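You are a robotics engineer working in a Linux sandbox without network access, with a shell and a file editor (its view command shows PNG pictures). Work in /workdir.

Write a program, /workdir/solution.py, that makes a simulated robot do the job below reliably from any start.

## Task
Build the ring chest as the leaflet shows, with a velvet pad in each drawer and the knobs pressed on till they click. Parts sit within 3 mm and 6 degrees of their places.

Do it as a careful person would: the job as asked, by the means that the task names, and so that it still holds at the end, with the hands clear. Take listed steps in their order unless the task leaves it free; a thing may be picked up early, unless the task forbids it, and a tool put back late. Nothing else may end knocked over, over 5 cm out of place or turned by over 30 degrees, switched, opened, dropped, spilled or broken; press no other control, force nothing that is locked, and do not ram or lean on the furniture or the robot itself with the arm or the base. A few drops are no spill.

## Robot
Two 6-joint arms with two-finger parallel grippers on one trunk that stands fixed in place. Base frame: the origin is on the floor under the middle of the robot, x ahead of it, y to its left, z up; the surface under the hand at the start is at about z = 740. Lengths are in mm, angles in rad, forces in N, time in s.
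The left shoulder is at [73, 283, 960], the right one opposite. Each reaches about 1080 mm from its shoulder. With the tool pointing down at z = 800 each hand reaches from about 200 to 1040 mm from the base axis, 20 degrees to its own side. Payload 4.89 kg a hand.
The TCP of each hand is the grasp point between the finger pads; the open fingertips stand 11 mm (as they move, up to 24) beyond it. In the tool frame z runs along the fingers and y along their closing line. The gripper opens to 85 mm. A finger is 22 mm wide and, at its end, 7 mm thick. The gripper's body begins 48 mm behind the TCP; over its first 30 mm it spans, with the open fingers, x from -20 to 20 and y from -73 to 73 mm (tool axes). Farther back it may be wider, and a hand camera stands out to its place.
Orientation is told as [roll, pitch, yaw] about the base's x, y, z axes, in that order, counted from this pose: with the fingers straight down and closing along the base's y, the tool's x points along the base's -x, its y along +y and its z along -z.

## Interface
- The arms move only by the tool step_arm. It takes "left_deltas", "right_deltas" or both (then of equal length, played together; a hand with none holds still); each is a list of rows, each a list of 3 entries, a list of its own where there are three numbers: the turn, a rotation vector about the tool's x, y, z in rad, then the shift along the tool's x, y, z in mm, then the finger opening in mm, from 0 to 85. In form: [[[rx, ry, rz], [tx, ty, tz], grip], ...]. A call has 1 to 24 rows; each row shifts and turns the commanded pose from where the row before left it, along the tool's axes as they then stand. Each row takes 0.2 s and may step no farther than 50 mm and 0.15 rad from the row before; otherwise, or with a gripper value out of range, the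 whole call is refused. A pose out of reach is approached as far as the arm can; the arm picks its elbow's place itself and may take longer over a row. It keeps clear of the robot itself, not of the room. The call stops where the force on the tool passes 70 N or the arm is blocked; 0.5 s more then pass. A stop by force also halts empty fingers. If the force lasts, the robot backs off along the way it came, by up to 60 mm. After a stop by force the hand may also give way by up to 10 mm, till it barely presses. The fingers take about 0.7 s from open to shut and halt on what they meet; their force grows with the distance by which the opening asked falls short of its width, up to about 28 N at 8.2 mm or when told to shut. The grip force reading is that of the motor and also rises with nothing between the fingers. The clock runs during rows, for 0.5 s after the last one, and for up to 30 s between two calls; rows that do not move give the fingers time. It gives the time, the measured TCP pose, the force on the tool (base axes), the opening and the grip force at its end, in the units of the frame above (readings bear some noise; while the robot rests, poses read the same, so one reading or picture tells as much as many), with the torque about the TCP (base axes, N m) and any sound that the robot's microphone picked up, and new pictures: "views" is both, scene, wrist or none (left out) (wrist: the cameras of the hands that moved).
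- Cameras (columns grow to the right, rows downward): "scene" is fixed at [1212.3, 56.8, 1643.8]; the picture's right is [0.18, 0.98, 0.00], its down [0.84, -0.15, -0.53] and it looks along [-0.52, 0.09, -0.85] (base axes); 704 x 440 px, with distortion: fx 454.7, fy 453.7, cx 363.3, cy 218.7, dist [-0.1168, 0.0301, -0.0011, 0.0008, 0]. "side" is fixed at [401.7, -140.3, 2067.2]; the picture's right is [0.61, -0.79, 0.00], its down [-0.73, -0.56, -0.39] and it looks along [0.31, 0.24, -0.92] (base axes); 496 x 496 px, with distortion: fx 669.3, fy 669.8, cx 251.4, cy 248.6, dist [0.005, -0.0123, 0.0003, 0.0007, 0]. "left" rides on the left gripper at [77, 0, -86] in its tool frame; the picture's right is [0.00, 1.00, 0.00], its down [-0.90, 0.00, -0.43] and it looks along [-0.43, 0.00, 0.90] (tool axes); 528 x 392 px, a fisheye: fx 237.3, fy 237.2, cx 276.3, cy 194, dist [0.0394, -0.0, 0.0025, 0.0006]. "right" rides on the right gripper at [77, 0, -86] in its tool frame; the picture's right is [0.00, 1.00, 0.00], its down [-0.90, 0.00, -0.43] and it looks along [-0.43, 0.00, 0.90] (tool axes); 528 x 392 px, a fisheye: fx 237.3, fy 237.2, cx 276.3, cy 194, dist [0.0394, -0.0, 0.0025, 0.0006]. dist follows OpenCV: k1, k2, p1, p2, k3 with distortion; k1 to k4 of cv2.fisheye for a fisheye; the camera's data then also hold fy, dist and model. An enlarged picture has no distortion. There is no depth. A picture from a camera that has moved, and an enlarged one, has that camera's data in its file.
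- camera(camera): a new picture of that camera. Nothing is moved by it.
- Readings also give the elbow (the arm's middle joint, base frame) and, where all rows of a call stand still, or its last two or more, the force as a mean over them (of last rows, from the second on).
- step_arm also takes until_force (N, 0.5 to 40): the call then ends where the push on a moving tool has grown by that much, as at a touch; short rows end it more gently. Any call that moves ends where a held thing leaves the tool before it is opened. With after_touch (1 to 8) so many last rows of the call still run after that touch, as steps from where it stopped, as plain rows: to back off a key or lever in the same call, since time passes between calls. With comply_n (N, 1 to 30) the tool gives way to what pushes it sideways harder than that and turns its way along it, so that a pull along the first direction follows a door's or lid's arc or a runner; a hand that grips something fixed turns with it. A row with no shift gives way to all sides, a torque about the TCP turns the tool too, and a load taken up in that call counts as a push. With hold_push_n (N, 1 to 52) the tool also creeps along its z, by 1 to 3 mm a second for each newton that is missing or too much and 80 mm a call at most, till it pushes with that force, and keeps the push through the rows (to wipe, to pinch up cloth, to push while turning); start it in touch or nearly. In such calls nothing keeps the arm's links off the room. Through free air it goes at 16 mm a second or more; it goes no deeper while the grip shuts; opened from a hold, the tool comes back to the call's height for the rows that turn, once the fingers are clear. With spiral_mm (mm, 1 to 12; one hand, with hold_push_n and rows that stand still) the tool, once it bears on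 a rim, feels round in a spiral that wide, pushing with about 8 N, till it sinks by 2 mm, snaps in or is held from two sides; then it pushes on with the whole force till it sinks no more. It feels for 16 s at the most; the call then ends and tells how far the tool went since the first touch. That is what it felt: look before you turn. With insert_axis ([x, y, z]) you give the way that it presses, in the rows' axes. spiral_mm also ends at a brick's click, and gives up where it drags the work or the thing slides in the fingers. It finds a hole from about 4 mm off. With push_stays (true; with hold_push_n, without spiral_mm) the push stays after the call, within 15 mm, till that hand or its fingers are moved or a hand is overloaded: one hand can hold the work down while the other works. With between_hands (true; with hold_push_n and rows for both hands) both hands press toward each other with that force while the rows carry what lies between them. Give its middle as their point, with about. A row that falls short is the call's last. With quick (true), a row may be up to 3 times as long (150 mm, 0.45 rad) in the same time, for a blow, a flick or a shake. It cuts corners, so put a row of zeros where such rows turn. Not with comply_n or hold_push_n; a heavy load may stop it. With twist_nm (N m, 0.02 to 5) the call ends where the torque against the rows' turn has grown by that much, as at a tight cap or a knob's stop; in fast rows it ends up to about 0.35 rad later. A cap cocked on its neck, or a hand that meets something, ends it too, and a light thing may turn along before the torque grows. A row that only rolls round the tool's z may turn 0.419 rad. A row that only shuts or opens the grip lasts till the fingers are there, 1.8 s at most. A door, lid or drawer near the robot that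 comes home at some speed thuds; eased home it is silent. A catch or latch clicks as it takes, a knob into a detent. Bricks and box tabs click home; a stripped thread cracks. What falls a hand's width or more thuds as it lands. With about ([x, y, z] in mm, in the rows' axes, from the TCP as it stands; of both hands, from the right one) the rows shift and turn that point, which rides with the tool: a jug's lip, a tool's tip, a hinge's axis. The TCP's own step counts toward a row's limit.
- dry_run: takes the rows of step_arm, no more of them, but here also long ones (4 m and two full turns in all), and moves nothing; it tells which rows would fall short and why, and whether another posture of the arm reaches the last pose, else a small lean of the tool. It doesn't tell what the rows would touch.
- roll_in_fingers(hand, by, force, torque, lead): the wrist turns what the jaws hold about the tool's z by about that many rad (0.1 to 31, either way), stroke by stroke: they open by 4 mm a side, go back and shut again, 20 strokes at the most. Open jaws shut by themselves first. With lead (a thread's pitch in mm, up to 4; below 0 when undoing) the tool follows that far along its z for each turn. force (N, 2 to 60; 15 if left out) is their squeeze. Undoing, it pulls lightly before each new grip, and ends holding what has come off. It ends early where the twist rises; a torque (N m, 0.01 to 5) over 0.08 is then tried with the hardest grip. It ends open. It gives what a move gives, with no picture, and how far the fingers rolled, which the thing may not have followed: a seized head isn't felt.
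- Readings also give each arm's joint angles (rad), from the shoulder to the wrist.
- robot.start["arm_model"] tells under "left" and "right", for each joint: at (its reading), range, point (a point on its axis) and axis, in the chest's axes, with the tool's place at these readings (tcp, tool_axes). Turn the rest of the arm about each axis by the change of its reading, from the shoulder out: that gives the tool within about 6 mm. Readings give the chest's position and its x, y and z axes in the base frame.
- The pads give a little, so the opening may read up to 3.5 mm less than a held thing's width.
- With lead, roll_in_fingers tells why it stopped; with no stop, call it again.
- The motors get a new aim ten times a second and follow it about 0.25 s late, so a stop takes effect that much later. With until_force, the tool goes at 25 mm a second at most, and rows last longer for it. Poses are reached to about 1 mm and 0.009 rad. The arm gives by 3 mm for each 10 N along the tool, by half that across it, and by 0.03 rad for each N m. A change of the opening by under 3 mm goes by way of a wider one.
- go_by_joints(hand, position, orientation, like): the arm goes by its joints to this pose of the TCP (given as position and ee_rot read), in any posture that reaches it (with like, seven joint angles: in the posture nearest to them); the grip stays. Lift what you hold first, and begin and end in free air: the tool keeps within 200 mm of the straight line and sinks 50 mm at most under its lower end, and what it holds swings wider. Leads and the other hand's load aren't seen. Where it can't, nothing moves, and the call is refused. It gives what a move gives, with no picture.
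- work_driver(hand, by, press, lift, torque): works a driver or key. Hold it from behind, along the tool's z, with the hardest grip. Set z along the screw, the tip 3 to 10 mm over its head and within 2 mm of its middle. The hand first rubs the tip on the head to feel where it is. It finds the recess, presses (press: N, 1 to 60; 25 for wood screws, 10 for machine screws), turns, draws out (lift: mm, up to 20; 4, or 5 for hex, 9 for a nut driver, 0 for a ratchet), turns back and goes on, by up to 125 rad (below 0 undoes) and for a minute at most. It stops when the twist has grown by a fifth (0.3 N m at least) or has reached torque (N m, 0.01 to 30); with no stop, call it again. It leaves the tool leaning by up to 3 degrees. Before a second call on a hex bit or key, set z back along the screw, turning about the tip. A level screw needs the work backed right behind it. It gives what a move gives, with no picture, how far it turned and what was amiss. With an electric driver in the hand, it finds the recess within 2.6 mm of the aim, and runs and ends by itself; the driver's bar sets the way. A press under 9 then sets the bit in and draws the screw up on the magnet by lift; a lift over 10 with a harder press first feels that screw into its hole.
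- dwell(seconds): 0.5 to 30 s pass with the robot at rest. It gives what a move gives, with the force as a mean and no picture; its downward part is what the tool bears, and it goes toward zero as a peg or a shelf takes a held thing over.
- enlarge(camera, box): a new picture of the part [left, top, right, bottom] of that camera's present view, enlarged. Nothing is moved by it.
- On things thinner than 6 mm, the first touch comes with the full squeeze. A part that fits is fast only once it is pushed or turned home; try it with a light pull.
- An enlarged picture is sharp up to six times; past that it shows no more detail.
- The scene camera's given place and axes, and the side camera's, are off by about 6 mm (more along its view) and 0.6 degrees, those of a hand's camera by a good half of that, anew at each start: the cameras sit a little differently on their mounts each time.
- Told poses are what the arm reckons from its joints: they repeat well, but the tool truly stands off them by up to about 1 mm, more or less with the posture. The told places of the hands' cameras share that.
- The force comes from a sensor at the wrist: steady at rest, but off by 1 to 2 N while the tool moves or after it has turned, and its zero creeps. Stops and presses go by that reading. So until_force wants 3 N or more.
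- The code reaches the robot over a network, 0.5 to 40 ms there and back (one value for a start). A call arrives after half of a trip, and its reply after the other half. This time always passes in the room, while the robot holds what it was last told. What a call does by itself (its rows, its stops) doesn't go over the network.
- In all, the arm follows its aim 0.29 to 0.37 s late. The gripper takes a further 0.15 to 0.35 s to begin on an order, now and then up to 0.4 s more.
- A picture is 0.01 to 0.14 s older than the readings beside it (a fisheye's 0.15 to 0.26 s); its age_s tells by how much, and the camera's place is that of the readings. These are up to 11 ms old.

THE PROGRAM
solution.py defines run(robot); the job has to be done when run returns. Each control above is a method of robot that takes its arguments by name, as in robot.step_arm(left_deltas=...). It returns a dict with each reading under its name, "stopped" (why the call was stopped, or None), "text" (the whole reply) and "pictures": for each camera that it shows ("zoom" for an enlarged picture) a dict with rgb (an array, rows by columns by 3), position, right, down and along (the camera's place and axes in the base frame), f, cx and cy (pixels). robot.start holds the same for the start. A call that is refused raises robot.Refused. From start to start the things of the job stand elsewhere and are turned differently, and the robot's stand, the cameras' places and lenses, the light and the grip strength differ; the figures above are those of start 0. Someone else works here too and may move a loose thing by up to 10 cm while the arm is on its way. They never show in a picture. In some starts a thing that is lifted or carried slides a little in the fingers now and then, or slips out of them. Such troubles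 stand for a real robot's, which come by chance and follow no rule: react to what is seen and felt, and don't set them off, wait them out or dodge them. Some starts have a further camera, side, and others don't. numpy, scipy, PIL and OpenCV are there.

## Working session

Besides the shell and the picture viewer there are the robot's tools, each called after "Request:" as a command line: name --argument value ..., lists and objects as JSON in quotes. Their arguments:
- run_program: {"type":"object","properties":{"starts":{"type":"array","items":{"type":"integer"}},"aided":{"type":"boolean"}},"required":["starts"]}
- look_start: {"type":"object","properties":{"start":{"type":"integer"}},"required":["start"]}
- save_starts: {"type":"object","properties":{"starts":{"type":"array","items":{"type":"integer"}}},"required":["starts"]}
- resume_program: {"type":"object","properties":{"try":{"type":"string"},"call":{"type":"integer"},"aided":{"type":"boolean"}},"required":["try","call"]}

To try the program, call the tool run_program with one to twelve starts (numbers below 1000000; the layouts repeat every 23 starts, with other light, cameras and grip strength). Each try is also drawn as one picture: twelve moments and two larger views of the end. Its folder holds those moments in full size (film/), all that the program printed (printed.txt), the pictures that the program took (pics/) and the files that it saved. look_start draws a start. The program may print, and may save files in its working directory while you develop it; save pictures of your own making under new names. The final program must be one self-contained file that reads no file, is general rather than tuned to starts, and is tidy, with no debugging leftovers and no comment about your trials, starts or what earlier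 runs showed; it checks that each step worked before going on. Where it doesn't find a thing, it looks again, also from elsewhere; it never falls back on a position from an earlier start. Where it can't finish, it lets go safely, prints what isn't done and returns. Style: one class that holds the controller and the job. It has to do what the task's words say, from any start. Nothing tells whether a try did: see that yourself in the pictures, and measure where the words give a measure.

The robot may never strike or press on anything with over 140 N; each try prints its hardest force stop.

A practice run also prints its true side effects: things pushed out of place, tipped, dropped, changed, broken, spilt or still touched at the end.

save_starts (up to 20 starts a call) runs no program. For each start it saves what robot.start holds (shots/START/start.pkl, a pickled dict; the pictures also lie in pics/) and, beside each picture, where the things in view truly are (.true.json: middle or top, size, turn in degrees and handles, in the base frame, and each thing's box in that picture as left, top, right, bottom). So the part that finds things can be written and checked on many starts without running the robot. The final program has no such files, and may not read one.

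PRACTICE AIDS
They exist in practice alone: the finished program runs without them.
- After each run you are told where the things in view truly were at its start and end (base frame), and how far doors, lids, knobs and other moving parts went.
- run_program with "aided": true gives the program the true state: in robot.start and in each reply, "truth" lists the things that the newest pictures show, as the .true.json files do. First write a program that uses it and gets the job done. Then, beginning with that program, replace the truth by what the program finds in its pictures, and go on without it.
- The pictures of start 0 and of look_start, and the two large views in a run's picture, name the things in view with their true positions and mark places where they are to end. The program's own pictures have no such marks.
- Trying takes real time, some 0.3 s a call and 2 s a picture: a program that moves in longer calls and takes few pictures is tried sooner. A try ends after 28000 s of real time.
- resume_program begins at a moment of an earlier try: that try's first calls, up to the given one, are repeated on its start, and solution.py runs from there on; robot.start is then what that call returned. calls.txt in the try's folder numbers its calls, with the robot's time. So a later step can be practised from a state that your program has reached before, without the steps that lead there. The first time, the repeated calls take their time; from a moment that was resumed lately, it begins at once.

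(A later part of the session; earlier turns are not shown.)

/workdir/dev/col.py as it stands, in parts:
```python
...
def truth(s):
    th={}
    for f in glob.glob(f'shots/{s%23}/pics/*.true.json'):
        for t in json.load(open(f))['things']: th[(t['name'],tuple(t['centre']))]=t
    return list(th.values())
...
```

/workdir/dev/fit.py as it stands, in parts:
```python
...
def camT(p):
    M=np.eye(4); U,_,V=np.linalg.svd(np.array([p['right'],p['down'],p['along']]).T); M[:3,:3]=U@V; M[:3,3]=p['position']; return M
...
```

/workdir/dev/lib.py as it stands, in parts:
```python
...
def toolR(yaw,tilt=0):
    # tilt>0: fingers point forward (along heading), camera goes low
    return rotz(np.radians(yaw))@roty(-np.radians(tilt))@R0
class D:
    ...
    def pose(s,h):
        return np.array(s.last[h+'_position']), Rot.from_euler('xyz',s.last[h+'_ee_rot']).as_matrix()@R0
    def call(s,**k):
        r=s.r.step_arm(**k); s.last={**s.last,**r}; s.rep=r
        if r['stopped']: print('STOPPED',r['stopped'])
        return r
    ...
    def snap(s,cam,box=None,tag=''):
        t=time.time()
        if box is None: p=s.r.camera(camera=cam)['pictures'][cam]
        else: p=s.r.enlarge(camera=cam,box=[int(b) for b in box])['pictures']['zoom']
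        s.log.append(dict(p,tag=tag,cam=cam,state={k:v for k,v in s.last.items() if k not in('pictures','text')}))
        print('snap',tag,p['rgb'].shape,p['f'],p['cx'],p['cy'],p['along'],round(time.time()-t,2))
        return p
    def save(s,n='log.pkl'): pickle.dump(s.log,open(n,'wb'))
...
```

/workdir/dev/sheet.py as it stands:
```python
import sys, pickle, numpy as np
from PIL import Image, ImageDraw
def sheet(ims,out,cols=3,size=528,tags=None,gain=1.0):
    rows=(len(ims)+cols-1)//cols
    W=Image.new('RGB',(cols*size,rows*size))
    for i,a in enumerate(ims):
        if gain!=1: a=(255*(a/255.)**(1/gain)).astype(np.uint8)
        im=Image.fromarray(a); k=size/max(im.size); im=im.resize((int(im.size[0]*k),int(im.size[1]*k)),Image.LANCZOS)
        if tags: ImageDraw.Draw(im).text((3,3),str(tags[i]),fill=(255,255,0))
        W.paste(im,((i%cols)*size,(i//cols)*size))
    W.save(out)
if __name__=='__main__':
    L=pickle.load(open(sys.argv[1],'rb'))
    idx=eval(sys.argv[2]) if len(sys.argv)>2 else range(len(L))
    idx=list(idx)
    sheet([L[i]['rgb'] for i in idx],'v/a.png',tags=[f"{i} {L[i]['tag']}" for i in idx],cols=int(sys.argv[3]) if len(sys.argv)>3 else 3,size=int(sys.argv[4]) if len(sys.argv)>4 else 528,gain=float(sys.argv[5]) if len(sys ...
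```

View /workdir/start0/pics/000_scene.png

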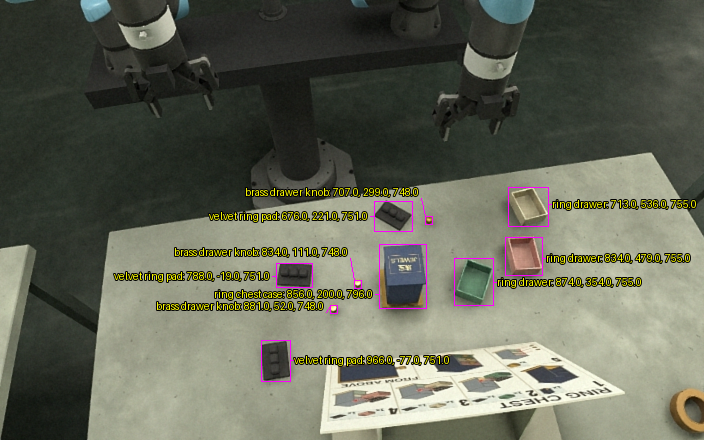

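```bash
cd /workdir; cat > /tmp/l.py <<'E'
import sys; sys.path.insert(0,'dev')
from col import truth
for s in range(23):
    T=truth(s); o=f'{s:2d}'
    for n,k in (('ring chest case','C'),('ring drawer','D'),('velvet ring pad','P'),('brass drawer knob','K')):
        o+=' '+k+' '.join(f"({t['centre'][0]:.0f},{t['centre'][1]:.0f}"+(f",{(t['yaw']+270)%360-180:.0f})" if k!='K' else ')') for t in T if t['name']==n)
    print(o)
E
python3 /tmp/l.py; cat dev/grip.py | head -50; python3 -c "
import pickle
s=pickle.load(open('shots/0/start.pkl','rb')); print(s.keys()); print(s['arm_model'])"
```

```text
 0 C(856,200,-7) D(874,354,-33) (713,536,5) (834,479,-7) P(788,-19,77) (676,221,-135) (966,-77,-180) K(707,299) (881,52) (834,111)
 1 C(892,157,20) D(720,341,-8) (854,477,18) (905,275,-30) P(739,-205,23) (715,98,150) (854,-140,150) K(791,174) (788,8) (709,-22)
 2 C(929,216,-6) D(815,280,5) (700,293,32) (948,381,-25) P(714,169,63) (723,-234,56) (864,7,-134) K(779,135) (935,-174) (792,15)
 3 C(801,233,-132) D(696,355,-18) (731,449,-3) (846,401,-23) P(954,-62,2) (761,65,-137) (796,-159,-5) K(893,192) (699,-122) (683,19)
 4 C(880,252,-135) D(738,330,9) (864,474,3) (892,388,-9) P(750,40,-29) (940,-288,-1) (699,-115,12) K(631,118) (831,-98) (876,71)
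 5 C(861,72,110) D(672,80,6) (681,283,-28) (881,301,-5) P(909,-326,-163) (990,53,-77) (785,-61,94) K(850,-226) (906,-210) (966,-386)
 6 C(923,65,-17) D(716,213,5) (906,442,7) (926,245,-25) P(739,-22,147) (898,-140,-162) (816,-256,-103) K(815,-102) (860,-24) (826,-38)
 7 C(855,250,177) D(692,293,-7) (766,399,-11) (980,433,-27) P(890,79,155) (827,-27,106) (690,131,-140) K(971,281) (754,-70) (851,-167)
 8 C(790,179,-27) D(728,328,-6) (701,441,20) (941,288,-8) P(702,-166,78) (850,-167,-5) (887,32,14) K(878,221) (632,-45) (903,163)
 9 C(832,144,23) D(689,171,-7) (778,414,-24) (891,274,-2) P(693,-34,61) (822,-124,150) (791,-40,4) K(832,23) (738,87) (816,-248)
10 C(809,-191,-73) D(682,114,-10) (818,364,-8) (942,279,-4) P(921,-253,-97) (671,-227,15) (898,-33,176) K(757,141) (761,-40) (932,-102)
11 C(897,23,139) D(683,300,-31) (698,415,3) (878,379,7) P(903,184,51) (930,-155,-59) (809,-113,-91) K(771,96) (770,12) (734,-78)
12 C(850,226,91) D(676,277,-32) (699,379,-11) (973,345,-32) P(875,15,-5) (699,-248,37) (718,-135,162) K(772,45) (892,-109) (873,-201)
13 C(808,36,64) D(842,220,2) (858,434,15) (761,325,36) P(945,-208,31) (949,-38,17) (694,-210,-168) K(748,193) (745,-105) (862,-78)
14 C(920,308,-110) D(678,339,-6) (759,506,-11) (940,428,10) P(929,179,-51) (737,-169,-53) (736,121,-4) K(860,226) (781,245) (745,-2)
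15 C(877,71,-171) D(751,133,31) (749,320,5) (897,193,3) P(711,-127,105) (757,-14,74) (670,-342,146) K(808,-82) (858,-72) (972,-94)
16 C(895,214,165) D(687,162,34) (841,455,-12) (934,327,7) P(874,99,4) (693,-106,160) (825,-259,-168) K(824,-123) (703,34) (798,-24)
17 C(804,-37,102) D(754,249,21) (803,415,-37) (927,199,-27) P(690,-120,-102) (943,-168,97) (717,-297,-81) K(946,127) (897,72) (720,-50)
18 C(862,108,119) D(694,319,-16) (700,427,32) (936,337,1) P(715,227,17) (719,60,-156) (849,-116,-123) K(881,-28) (649,-138) (934,-137)
19 C(843,260,136) D(794,374,4) (705,471,1) (910,376,-14) P(781,15,-34) (824,-93,-145) (893,67,121) K(756,149) (718,218) (696,-81)
20 C(858,-160,6) D(701,106,1) (693,189,-2) (812,136,-4) P(949,74,162) (874,-40,109) (716,-239,-178) K(784,-56) (710,-65) (886,-294)
21 C(826,63,102) D(870,199,-9) (729,338,-13) (875,357,-1) P(901,-195,-19) (679,166,-83) (834,-75,145) K(920,282) (1015,178) (667,-5)
22 C(868,180,-58) D(684,277,19) (777,475,24) (942,299,16) P(701,-93,-80) (802,-194,-143) (764,45,-77) K(764,121) (975,-160) (851,-60)
import sys; sys.path.insert(0,'dev')
from fit import *; import pickle
from sheet import sheet
L=pickle.load(open('runs/008_start6/log.pkl','rb'))
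ims=[]
for p,ax in zip(L,(1,1,0,1)):
    st=p['state']; R=Rot.from_euler('xyz',st['left_ee_rot']).as_matrix()@np.diag([-1.,1,-1]); t=np.array(st['left_position'])
    zz,aa=np.meshgrid(np.arange(-260,40,.4),np.arange(-130,130,.4))
    P=np.zeros(zz.shape+(3,)); P[...,2]=zz; P[...,ax]=aa
    uv=proj(p,np.linalg.inv(camT(p)),P.reshape(-1,3)@R.T+t).reshape(zz.shape+(2,)).astype(np.float32)
    im=cv2.remap((255*(p['rgb']/255.)**.55).astype(np.uint8),uv[...,0],uv[...,1],cv2.INTER_LINEAR)
    for z in range(-260,40,20):
        for a in range(-120,130,20): cv2.circle(im,(int((z+260)/.4),int((a+130)/.4)),2 if z%100 or a%100 else 4,(255,0,0),-1)
    ims.append(im); print(R.T@(p['position']-t))
sheet(ims,'v/a.png',2,750,[p['tag'] for p in L])
dict_keys(['stopped', 'text', 't', 'left_position', 'left_ee_rot', 'left_force', 'left_torque', 'left_gripper_width', 'left_finger_force', 'left_joint angles', 'left_elbow', 'right_position', 'right_ee_rot', 'right_force', 'right_torque', 'right_gripper_width', 'right_finger_force', 'right_joint angles', 'right_elbow', 'chest position', 'chest axes', 'pictures', 'arm_model'])
{'left': {'at': [-0.09372, 0.34069, 0.0, 1.46608, 1.80659, 1.57062, -0.09425], 'range': [[-2.96706, 2.96706], [-1.65806, 1.95477], [0.0, 0.0], [0.03491, 2.86234], [-1.15192, 4.76475], [-2.96706, 2.96706], [-3.05433, 3.05433]], 'point': [[60.0, 420.0, 0.0], [72.9, 282.6, 0.0], [72.9, 282.6, 0.0], [202.1, 426.3, 400.6], [581.5, 461.9, 308.9], [593.4, 335.5, 308.9], [692.9, 344.8, 208.9]], 'axis': [[0.0, 0.0, -1.0], [-0.0935, 0.9956, 0.0], [0.0, 0.0, 0.0], [-0.0935, 0.9956, 0.0], [0.0935, -0.9956, 0.0], [0.9956, 0.0935, -0.0002], [0.0002, 0.0002, 1.0]], 'slides': [False, False, False, False, False, False, False], 'tcp': [692.9, 344.8, 66.8], 'tool_axes': [[-1.0, 0.0006, 0.0002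], [0.0006, 1.0, -0.0002], [-0.0002, -0.0002, -1.0]]}, 'right': {'at': [0.2344, 0.20403, 0.0, 1.51512, 1.71897, 1.5701, 0.2344], 'range': [[-2.96706, 2.96706], [-1.65806, 1.95477], [0.0, 0.0], [0.03491, 2.86234], [-1.15192, 4.76475], [-2.96706, 2.96706], [-3.05433, 3.05433]], 'point': [[60.0, -420.0, 0.0], [28.0, -285.8, 0.0], [28.0, -285.8, 0.0], [142.1, -393.2, 416.2], [519.2, -303.2, 358.2], [489.7, -179.6, 358.2], [587.0, -156.3, 258.2]], 'axis': [[0.0, 0.0, 1.0], [-0.2322, 0.9727, 0.0], [0.0, 0.0, 0.0], [-0.2322, 0.9727, 0.0], [0.2322, -0.9727, 0.0], [-0.9727, -0.2322, 0.0003], [-0.0004, 0.0005, -1.0]], 'slides': [False, False, False, False, False, False, False], 'tcp': [586.9, -156.3, 116.2], 'tool_axes': [[-1.0, 0.0001, 0.0004], [0.0001, 1.0, 0.0005], [-0.0004, 0.0005, -1.0]]}}
```

```bash
cd /workdir; python3 dev/sheet.py runs/005_start6/log.pkl "[0,2,4,6,7,9,11,13,14,17,18,19]" 4 400; cat runs/008_start6/printed.txt | tail -30 | cut -c1-300
```

```text
goto left [ 900.  280. 1020.] err [-0.5  0.  -0.3] [0.0009 0.0047 0.0035] t 3.1 F [0.7, -0.2, 2.0] w 85.2
snap front85 (442, 704, 3) 1203.0 654.1 50.6 [ 0.1735 -0.1209 -0.9774] 1.34
fingers 15 15.2 0.1 5.1
snap front15 (442, 704, 3) 1203.0 654.1 50.6 [ 0.1735 -0.1209 -0.9774] 1.23
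goto left [ 900.  280. 1020.] err [-0.6  0.2  0.2] [-0.0004 -0.0022  0.0003] t 8.2 F [1.7, -0.1, 5.5] w 15.2
snap side15 (442, 704, 3) 1203.0 654.1 50.6 [ 0.1735 -0.1209 -0.9774] 1.03
goto left [ 900.  280. 1020.] err [ 0.3  0.2 -0.3] [-0.0028  0.004  -0.0043] t 10.9 F [1.2, 1.2, 6.1] w 15.2
snap back15 (442, 704, 3) 1203.0 654.1 50.6 [ 0.1735 -0.1209 -0.9774] 1.33
```

View /workdir/v/a.png

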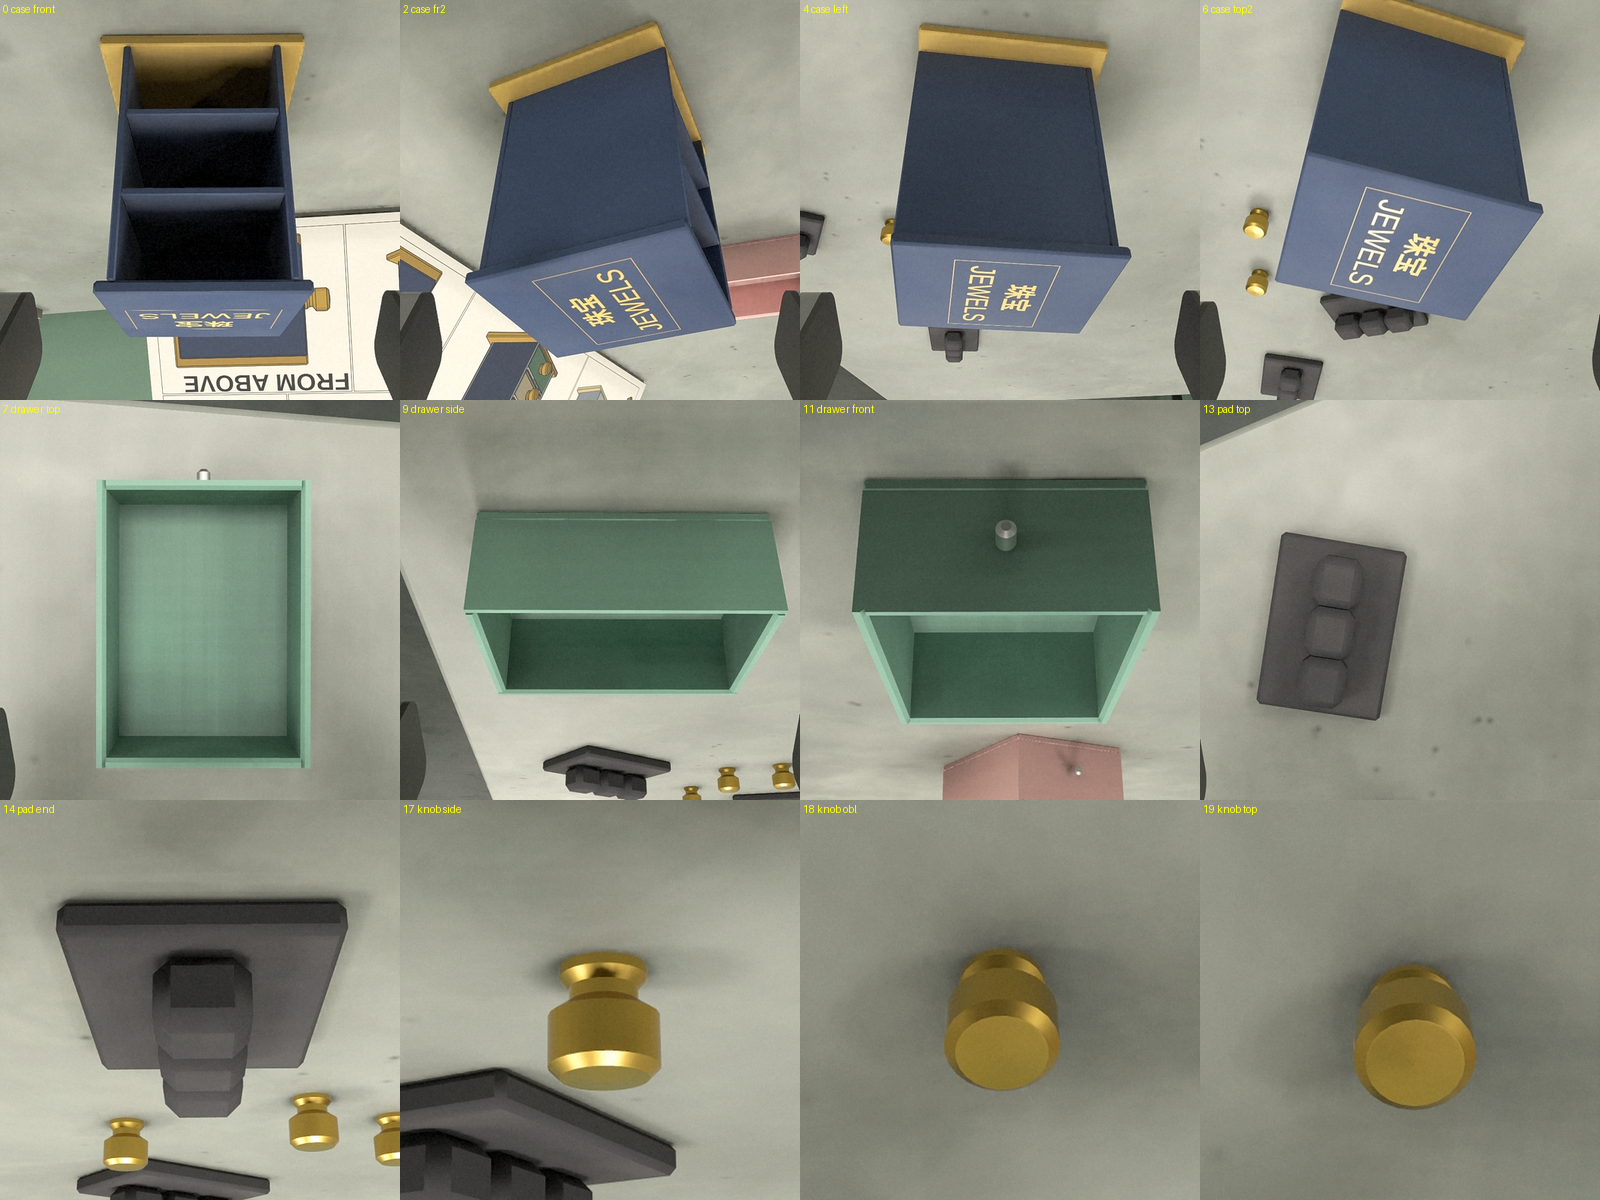

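```bash
cd /workdir; cat > /tmp/c.py <<'E'
import sys; sys.path.insert(0,'dev')
from fit import *; import pickle
np.set_printoptions(precision=2,suppress=True,linewidth=150)
L=pickle.load(open('runs/005_start6/log.pkl','rb'))
A=[];b=[]
for p in L:
    st=p['state']; h=p['cam']; R=Rot.from_euler('xyz',st[h+'_ee_rot']).as_matrix(); t=np.array(st[h+'_position'])
    C=camT(p); Rm=R.T@C[:3,:3]
    print(p['tag'],h,t,np.degrees(st[h+'_ee_rot']),R.T@(C[:3,3]-t),np.degrees(Rot.from_matrix(Rm).as_euler('xyz')))
    A.append(np.c_[R,np.eye(3)]); b.append(C[:3,3]-t)
A=np.vstack(A);b=np.concatenate(b); x=np.linalg.lstsq(A,b,rcond=None)[0]; print(x); print((A@x-b).reshape(-1,3).T)
print(L[0]['position'],L[0]['right'],L[0]['down'],L[0].keys())
E
python3 /tmp/c.py
```

```text
case front left [838.3  90.7 876.3] [ -0.17 -40.34 -17.19] [-76.56   0.5   87.45] [154.49  -0.03  90.07]
case fr left [857.4  46.7 898.3] [  0.17 -25.1   14.78] [-76.64   0.73  87.24] [154.49   0.05  90.06]
case fr2 left [879.9  13.2 897.9] [ -0.17 -24.92  50.02] [-76.17   0.87  87.33] [154.6    0.03  90.05]
case fl left [883.8 120.1 897.3] [  0.29 -24.92 -55.29] [-77.17  -0.21  87.58] [154.45  -0.02  90.1 ]
case left left [935.5 135.5 898.6] [ -0.17 -29.39 -99.64] [-76.48  -0.93  87.61] [154.47  -0.1   90.09]
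case top left [931.5 126.8 919.4] [ -3.9  -23.61 -87.89] [-76.86  -0.47  87.67] [154.53   0.02  90.06]
case top2 left [927.1 120.9 929.1] [ -2.75 -20.28 -88.92] [-76.96  -0.57  87.37] [154.5   -0.1   90.11]
drawer top left [747.4 216.1 814.2] [ 0.   25.1   4.87] [-77.84   0.85  87.11] [154.51   0.1   90.05]
drawer top2 left [718.8 181.7 814.5] [  0.29  25.21 -84.91] [-77.98  -0.4   86.97] [154.42   0.03  90.05]
drawer side left [713.1 240.2 806.9] [ -0.11 -34.89 -84.8 ] [-76.31  -0.56  87.6 ] [154.48  -0.1   90.08]
drawer obl left [710.9 217.4 814. ] [  0.17 -15.18 -40.11] [-77.59   0.46  87.16] [154.44  -0.02  90.06]
drawer front left [675.4 209.9 808.4] [ -0.17 -39.82   4.7 ] [-76.17   0.73  87.6 ] [154.51  -0.02  90.1 ]
drawer obl2 left [707.9 203.5 812.9] [  0.23 -20.11  50.31] [-76.19   0.91  87.32] [154.57   0.06  90.11]
pad top left [755.8  -7.  888.2] [  3.67  19.6  -21.6 ] [-77.84   0.34  87.09] [154.48   0.08  90.09]
pad end left [712.8  -5.3 796.8] [  0.11 -39.99 -32.89] [-76.77   0.51  87.63] [154.48   0.02  90.03]
pad side left [720.2 -38.1 900.3] [  0.   -39.82  35.18] [-76.     0.55  87.06] [154.55   0.02  90.1 ]
pad obl left [731.6 -23.6 807.1] [ -0.23 -15.18  10.2 ] [-76.77   0.73  87.26] [154.47  -0.02  90.06]
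knob side left [789.1 -97.7 791.3] [  0.4  -44.92 -10.31] [-76.24   0.5   87.33] [154.52  -0.03  90.12]
knob obl left [ 818.5 -102.   799.1] [ -0.29 -10.2   -9.91] [-76.89   0.69  87.4 ] [154.54   0.1   90.04]
knob top left [ 823.5 -106.2  797.5] [  0.8   -1.43 -14.9 ] [-77.38   0.65  87.06] [154.47   0.04  90.05]
[-76.76   0.    86.08  -0.53   0.68   1.27]
[[ 0.02  0.02  0.13  0.22  0.29 -0.14 -0.02  0.08 -0.07  0.07 -0.    0.05  0.09 -0.01  0.04 -0.18 -0.09 -0.11 -0.29 -0.08]
 [-0.02  0.08  0.11 -0.02  0.02 -0.05  0.04 -0.12 -0.    0.23 -0.37 -0.01  0.02  0.18 -0.29  0.25  0.01  0.1  -0.07 -0.1 ]
 [ 0.09  0.16 -0.12  0.08 -0.21 -0.18  0.1  -0.13 -0.06 -0.24  0.43 -0.28 -0.1  -0.07  0.08  0.02  0.13  0.01 -0.01  0.29]]
[728.7 125.4 893.4] [ 0.3   0.96 -0.  ] [ 0.39 -0.12  0.91] dict_keys(['position', 'right', 'down', 'along', 'f', 'cx', 'cy', 'age_s', 'rgb', 'tag', 'cam', 'state'])
```

```bash
cd /workdir; cat > dev/e7.py <<'E'
def run(robot):
    d=D(robot)
    def both(yl,yr):
        rows={}
        for h,y in(('left',yl),('right',yr)):
            p0,Ra=d.pose(h); R=toolR(0,8); p=np.array([790,y,1030.]); n=10
            rv=Rot.from_matrix(Ra.T@R).as_rotvec(); Rc=Ra; rows[h+'_deltas']=[]
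            for i in range(n):
                rows[h+'_deltas'].append([(rv/n).tolist(),(Rc.T@(p-p0)/n).tolist(),85]); Rc=Rc@Rot.from_rotvec(rv/n).as_matrix()
            rows[h+'_deltas']+=[[[0,0,0],[0,0,0],85]]*2
        d.call(**rows)
    box=[141,8,411,291]
    both(430,-40); d.snap('left',box,'l430'); d.snap('right',box,'r-40')
    both(190,-280); d.snap('left',box,'l190'); d.snap('right',box,'r-280')
    d.save()
    r=robot.enlarge(camera='left',box=box); print(r.keys()); print(r['text'][:300])
    print(robot.start['chest position'],robot.start['arm_model']['left']['point'][0])
E
cat dev/lib.py dev/e7.py > solution.py
```

```text
(no output)
```

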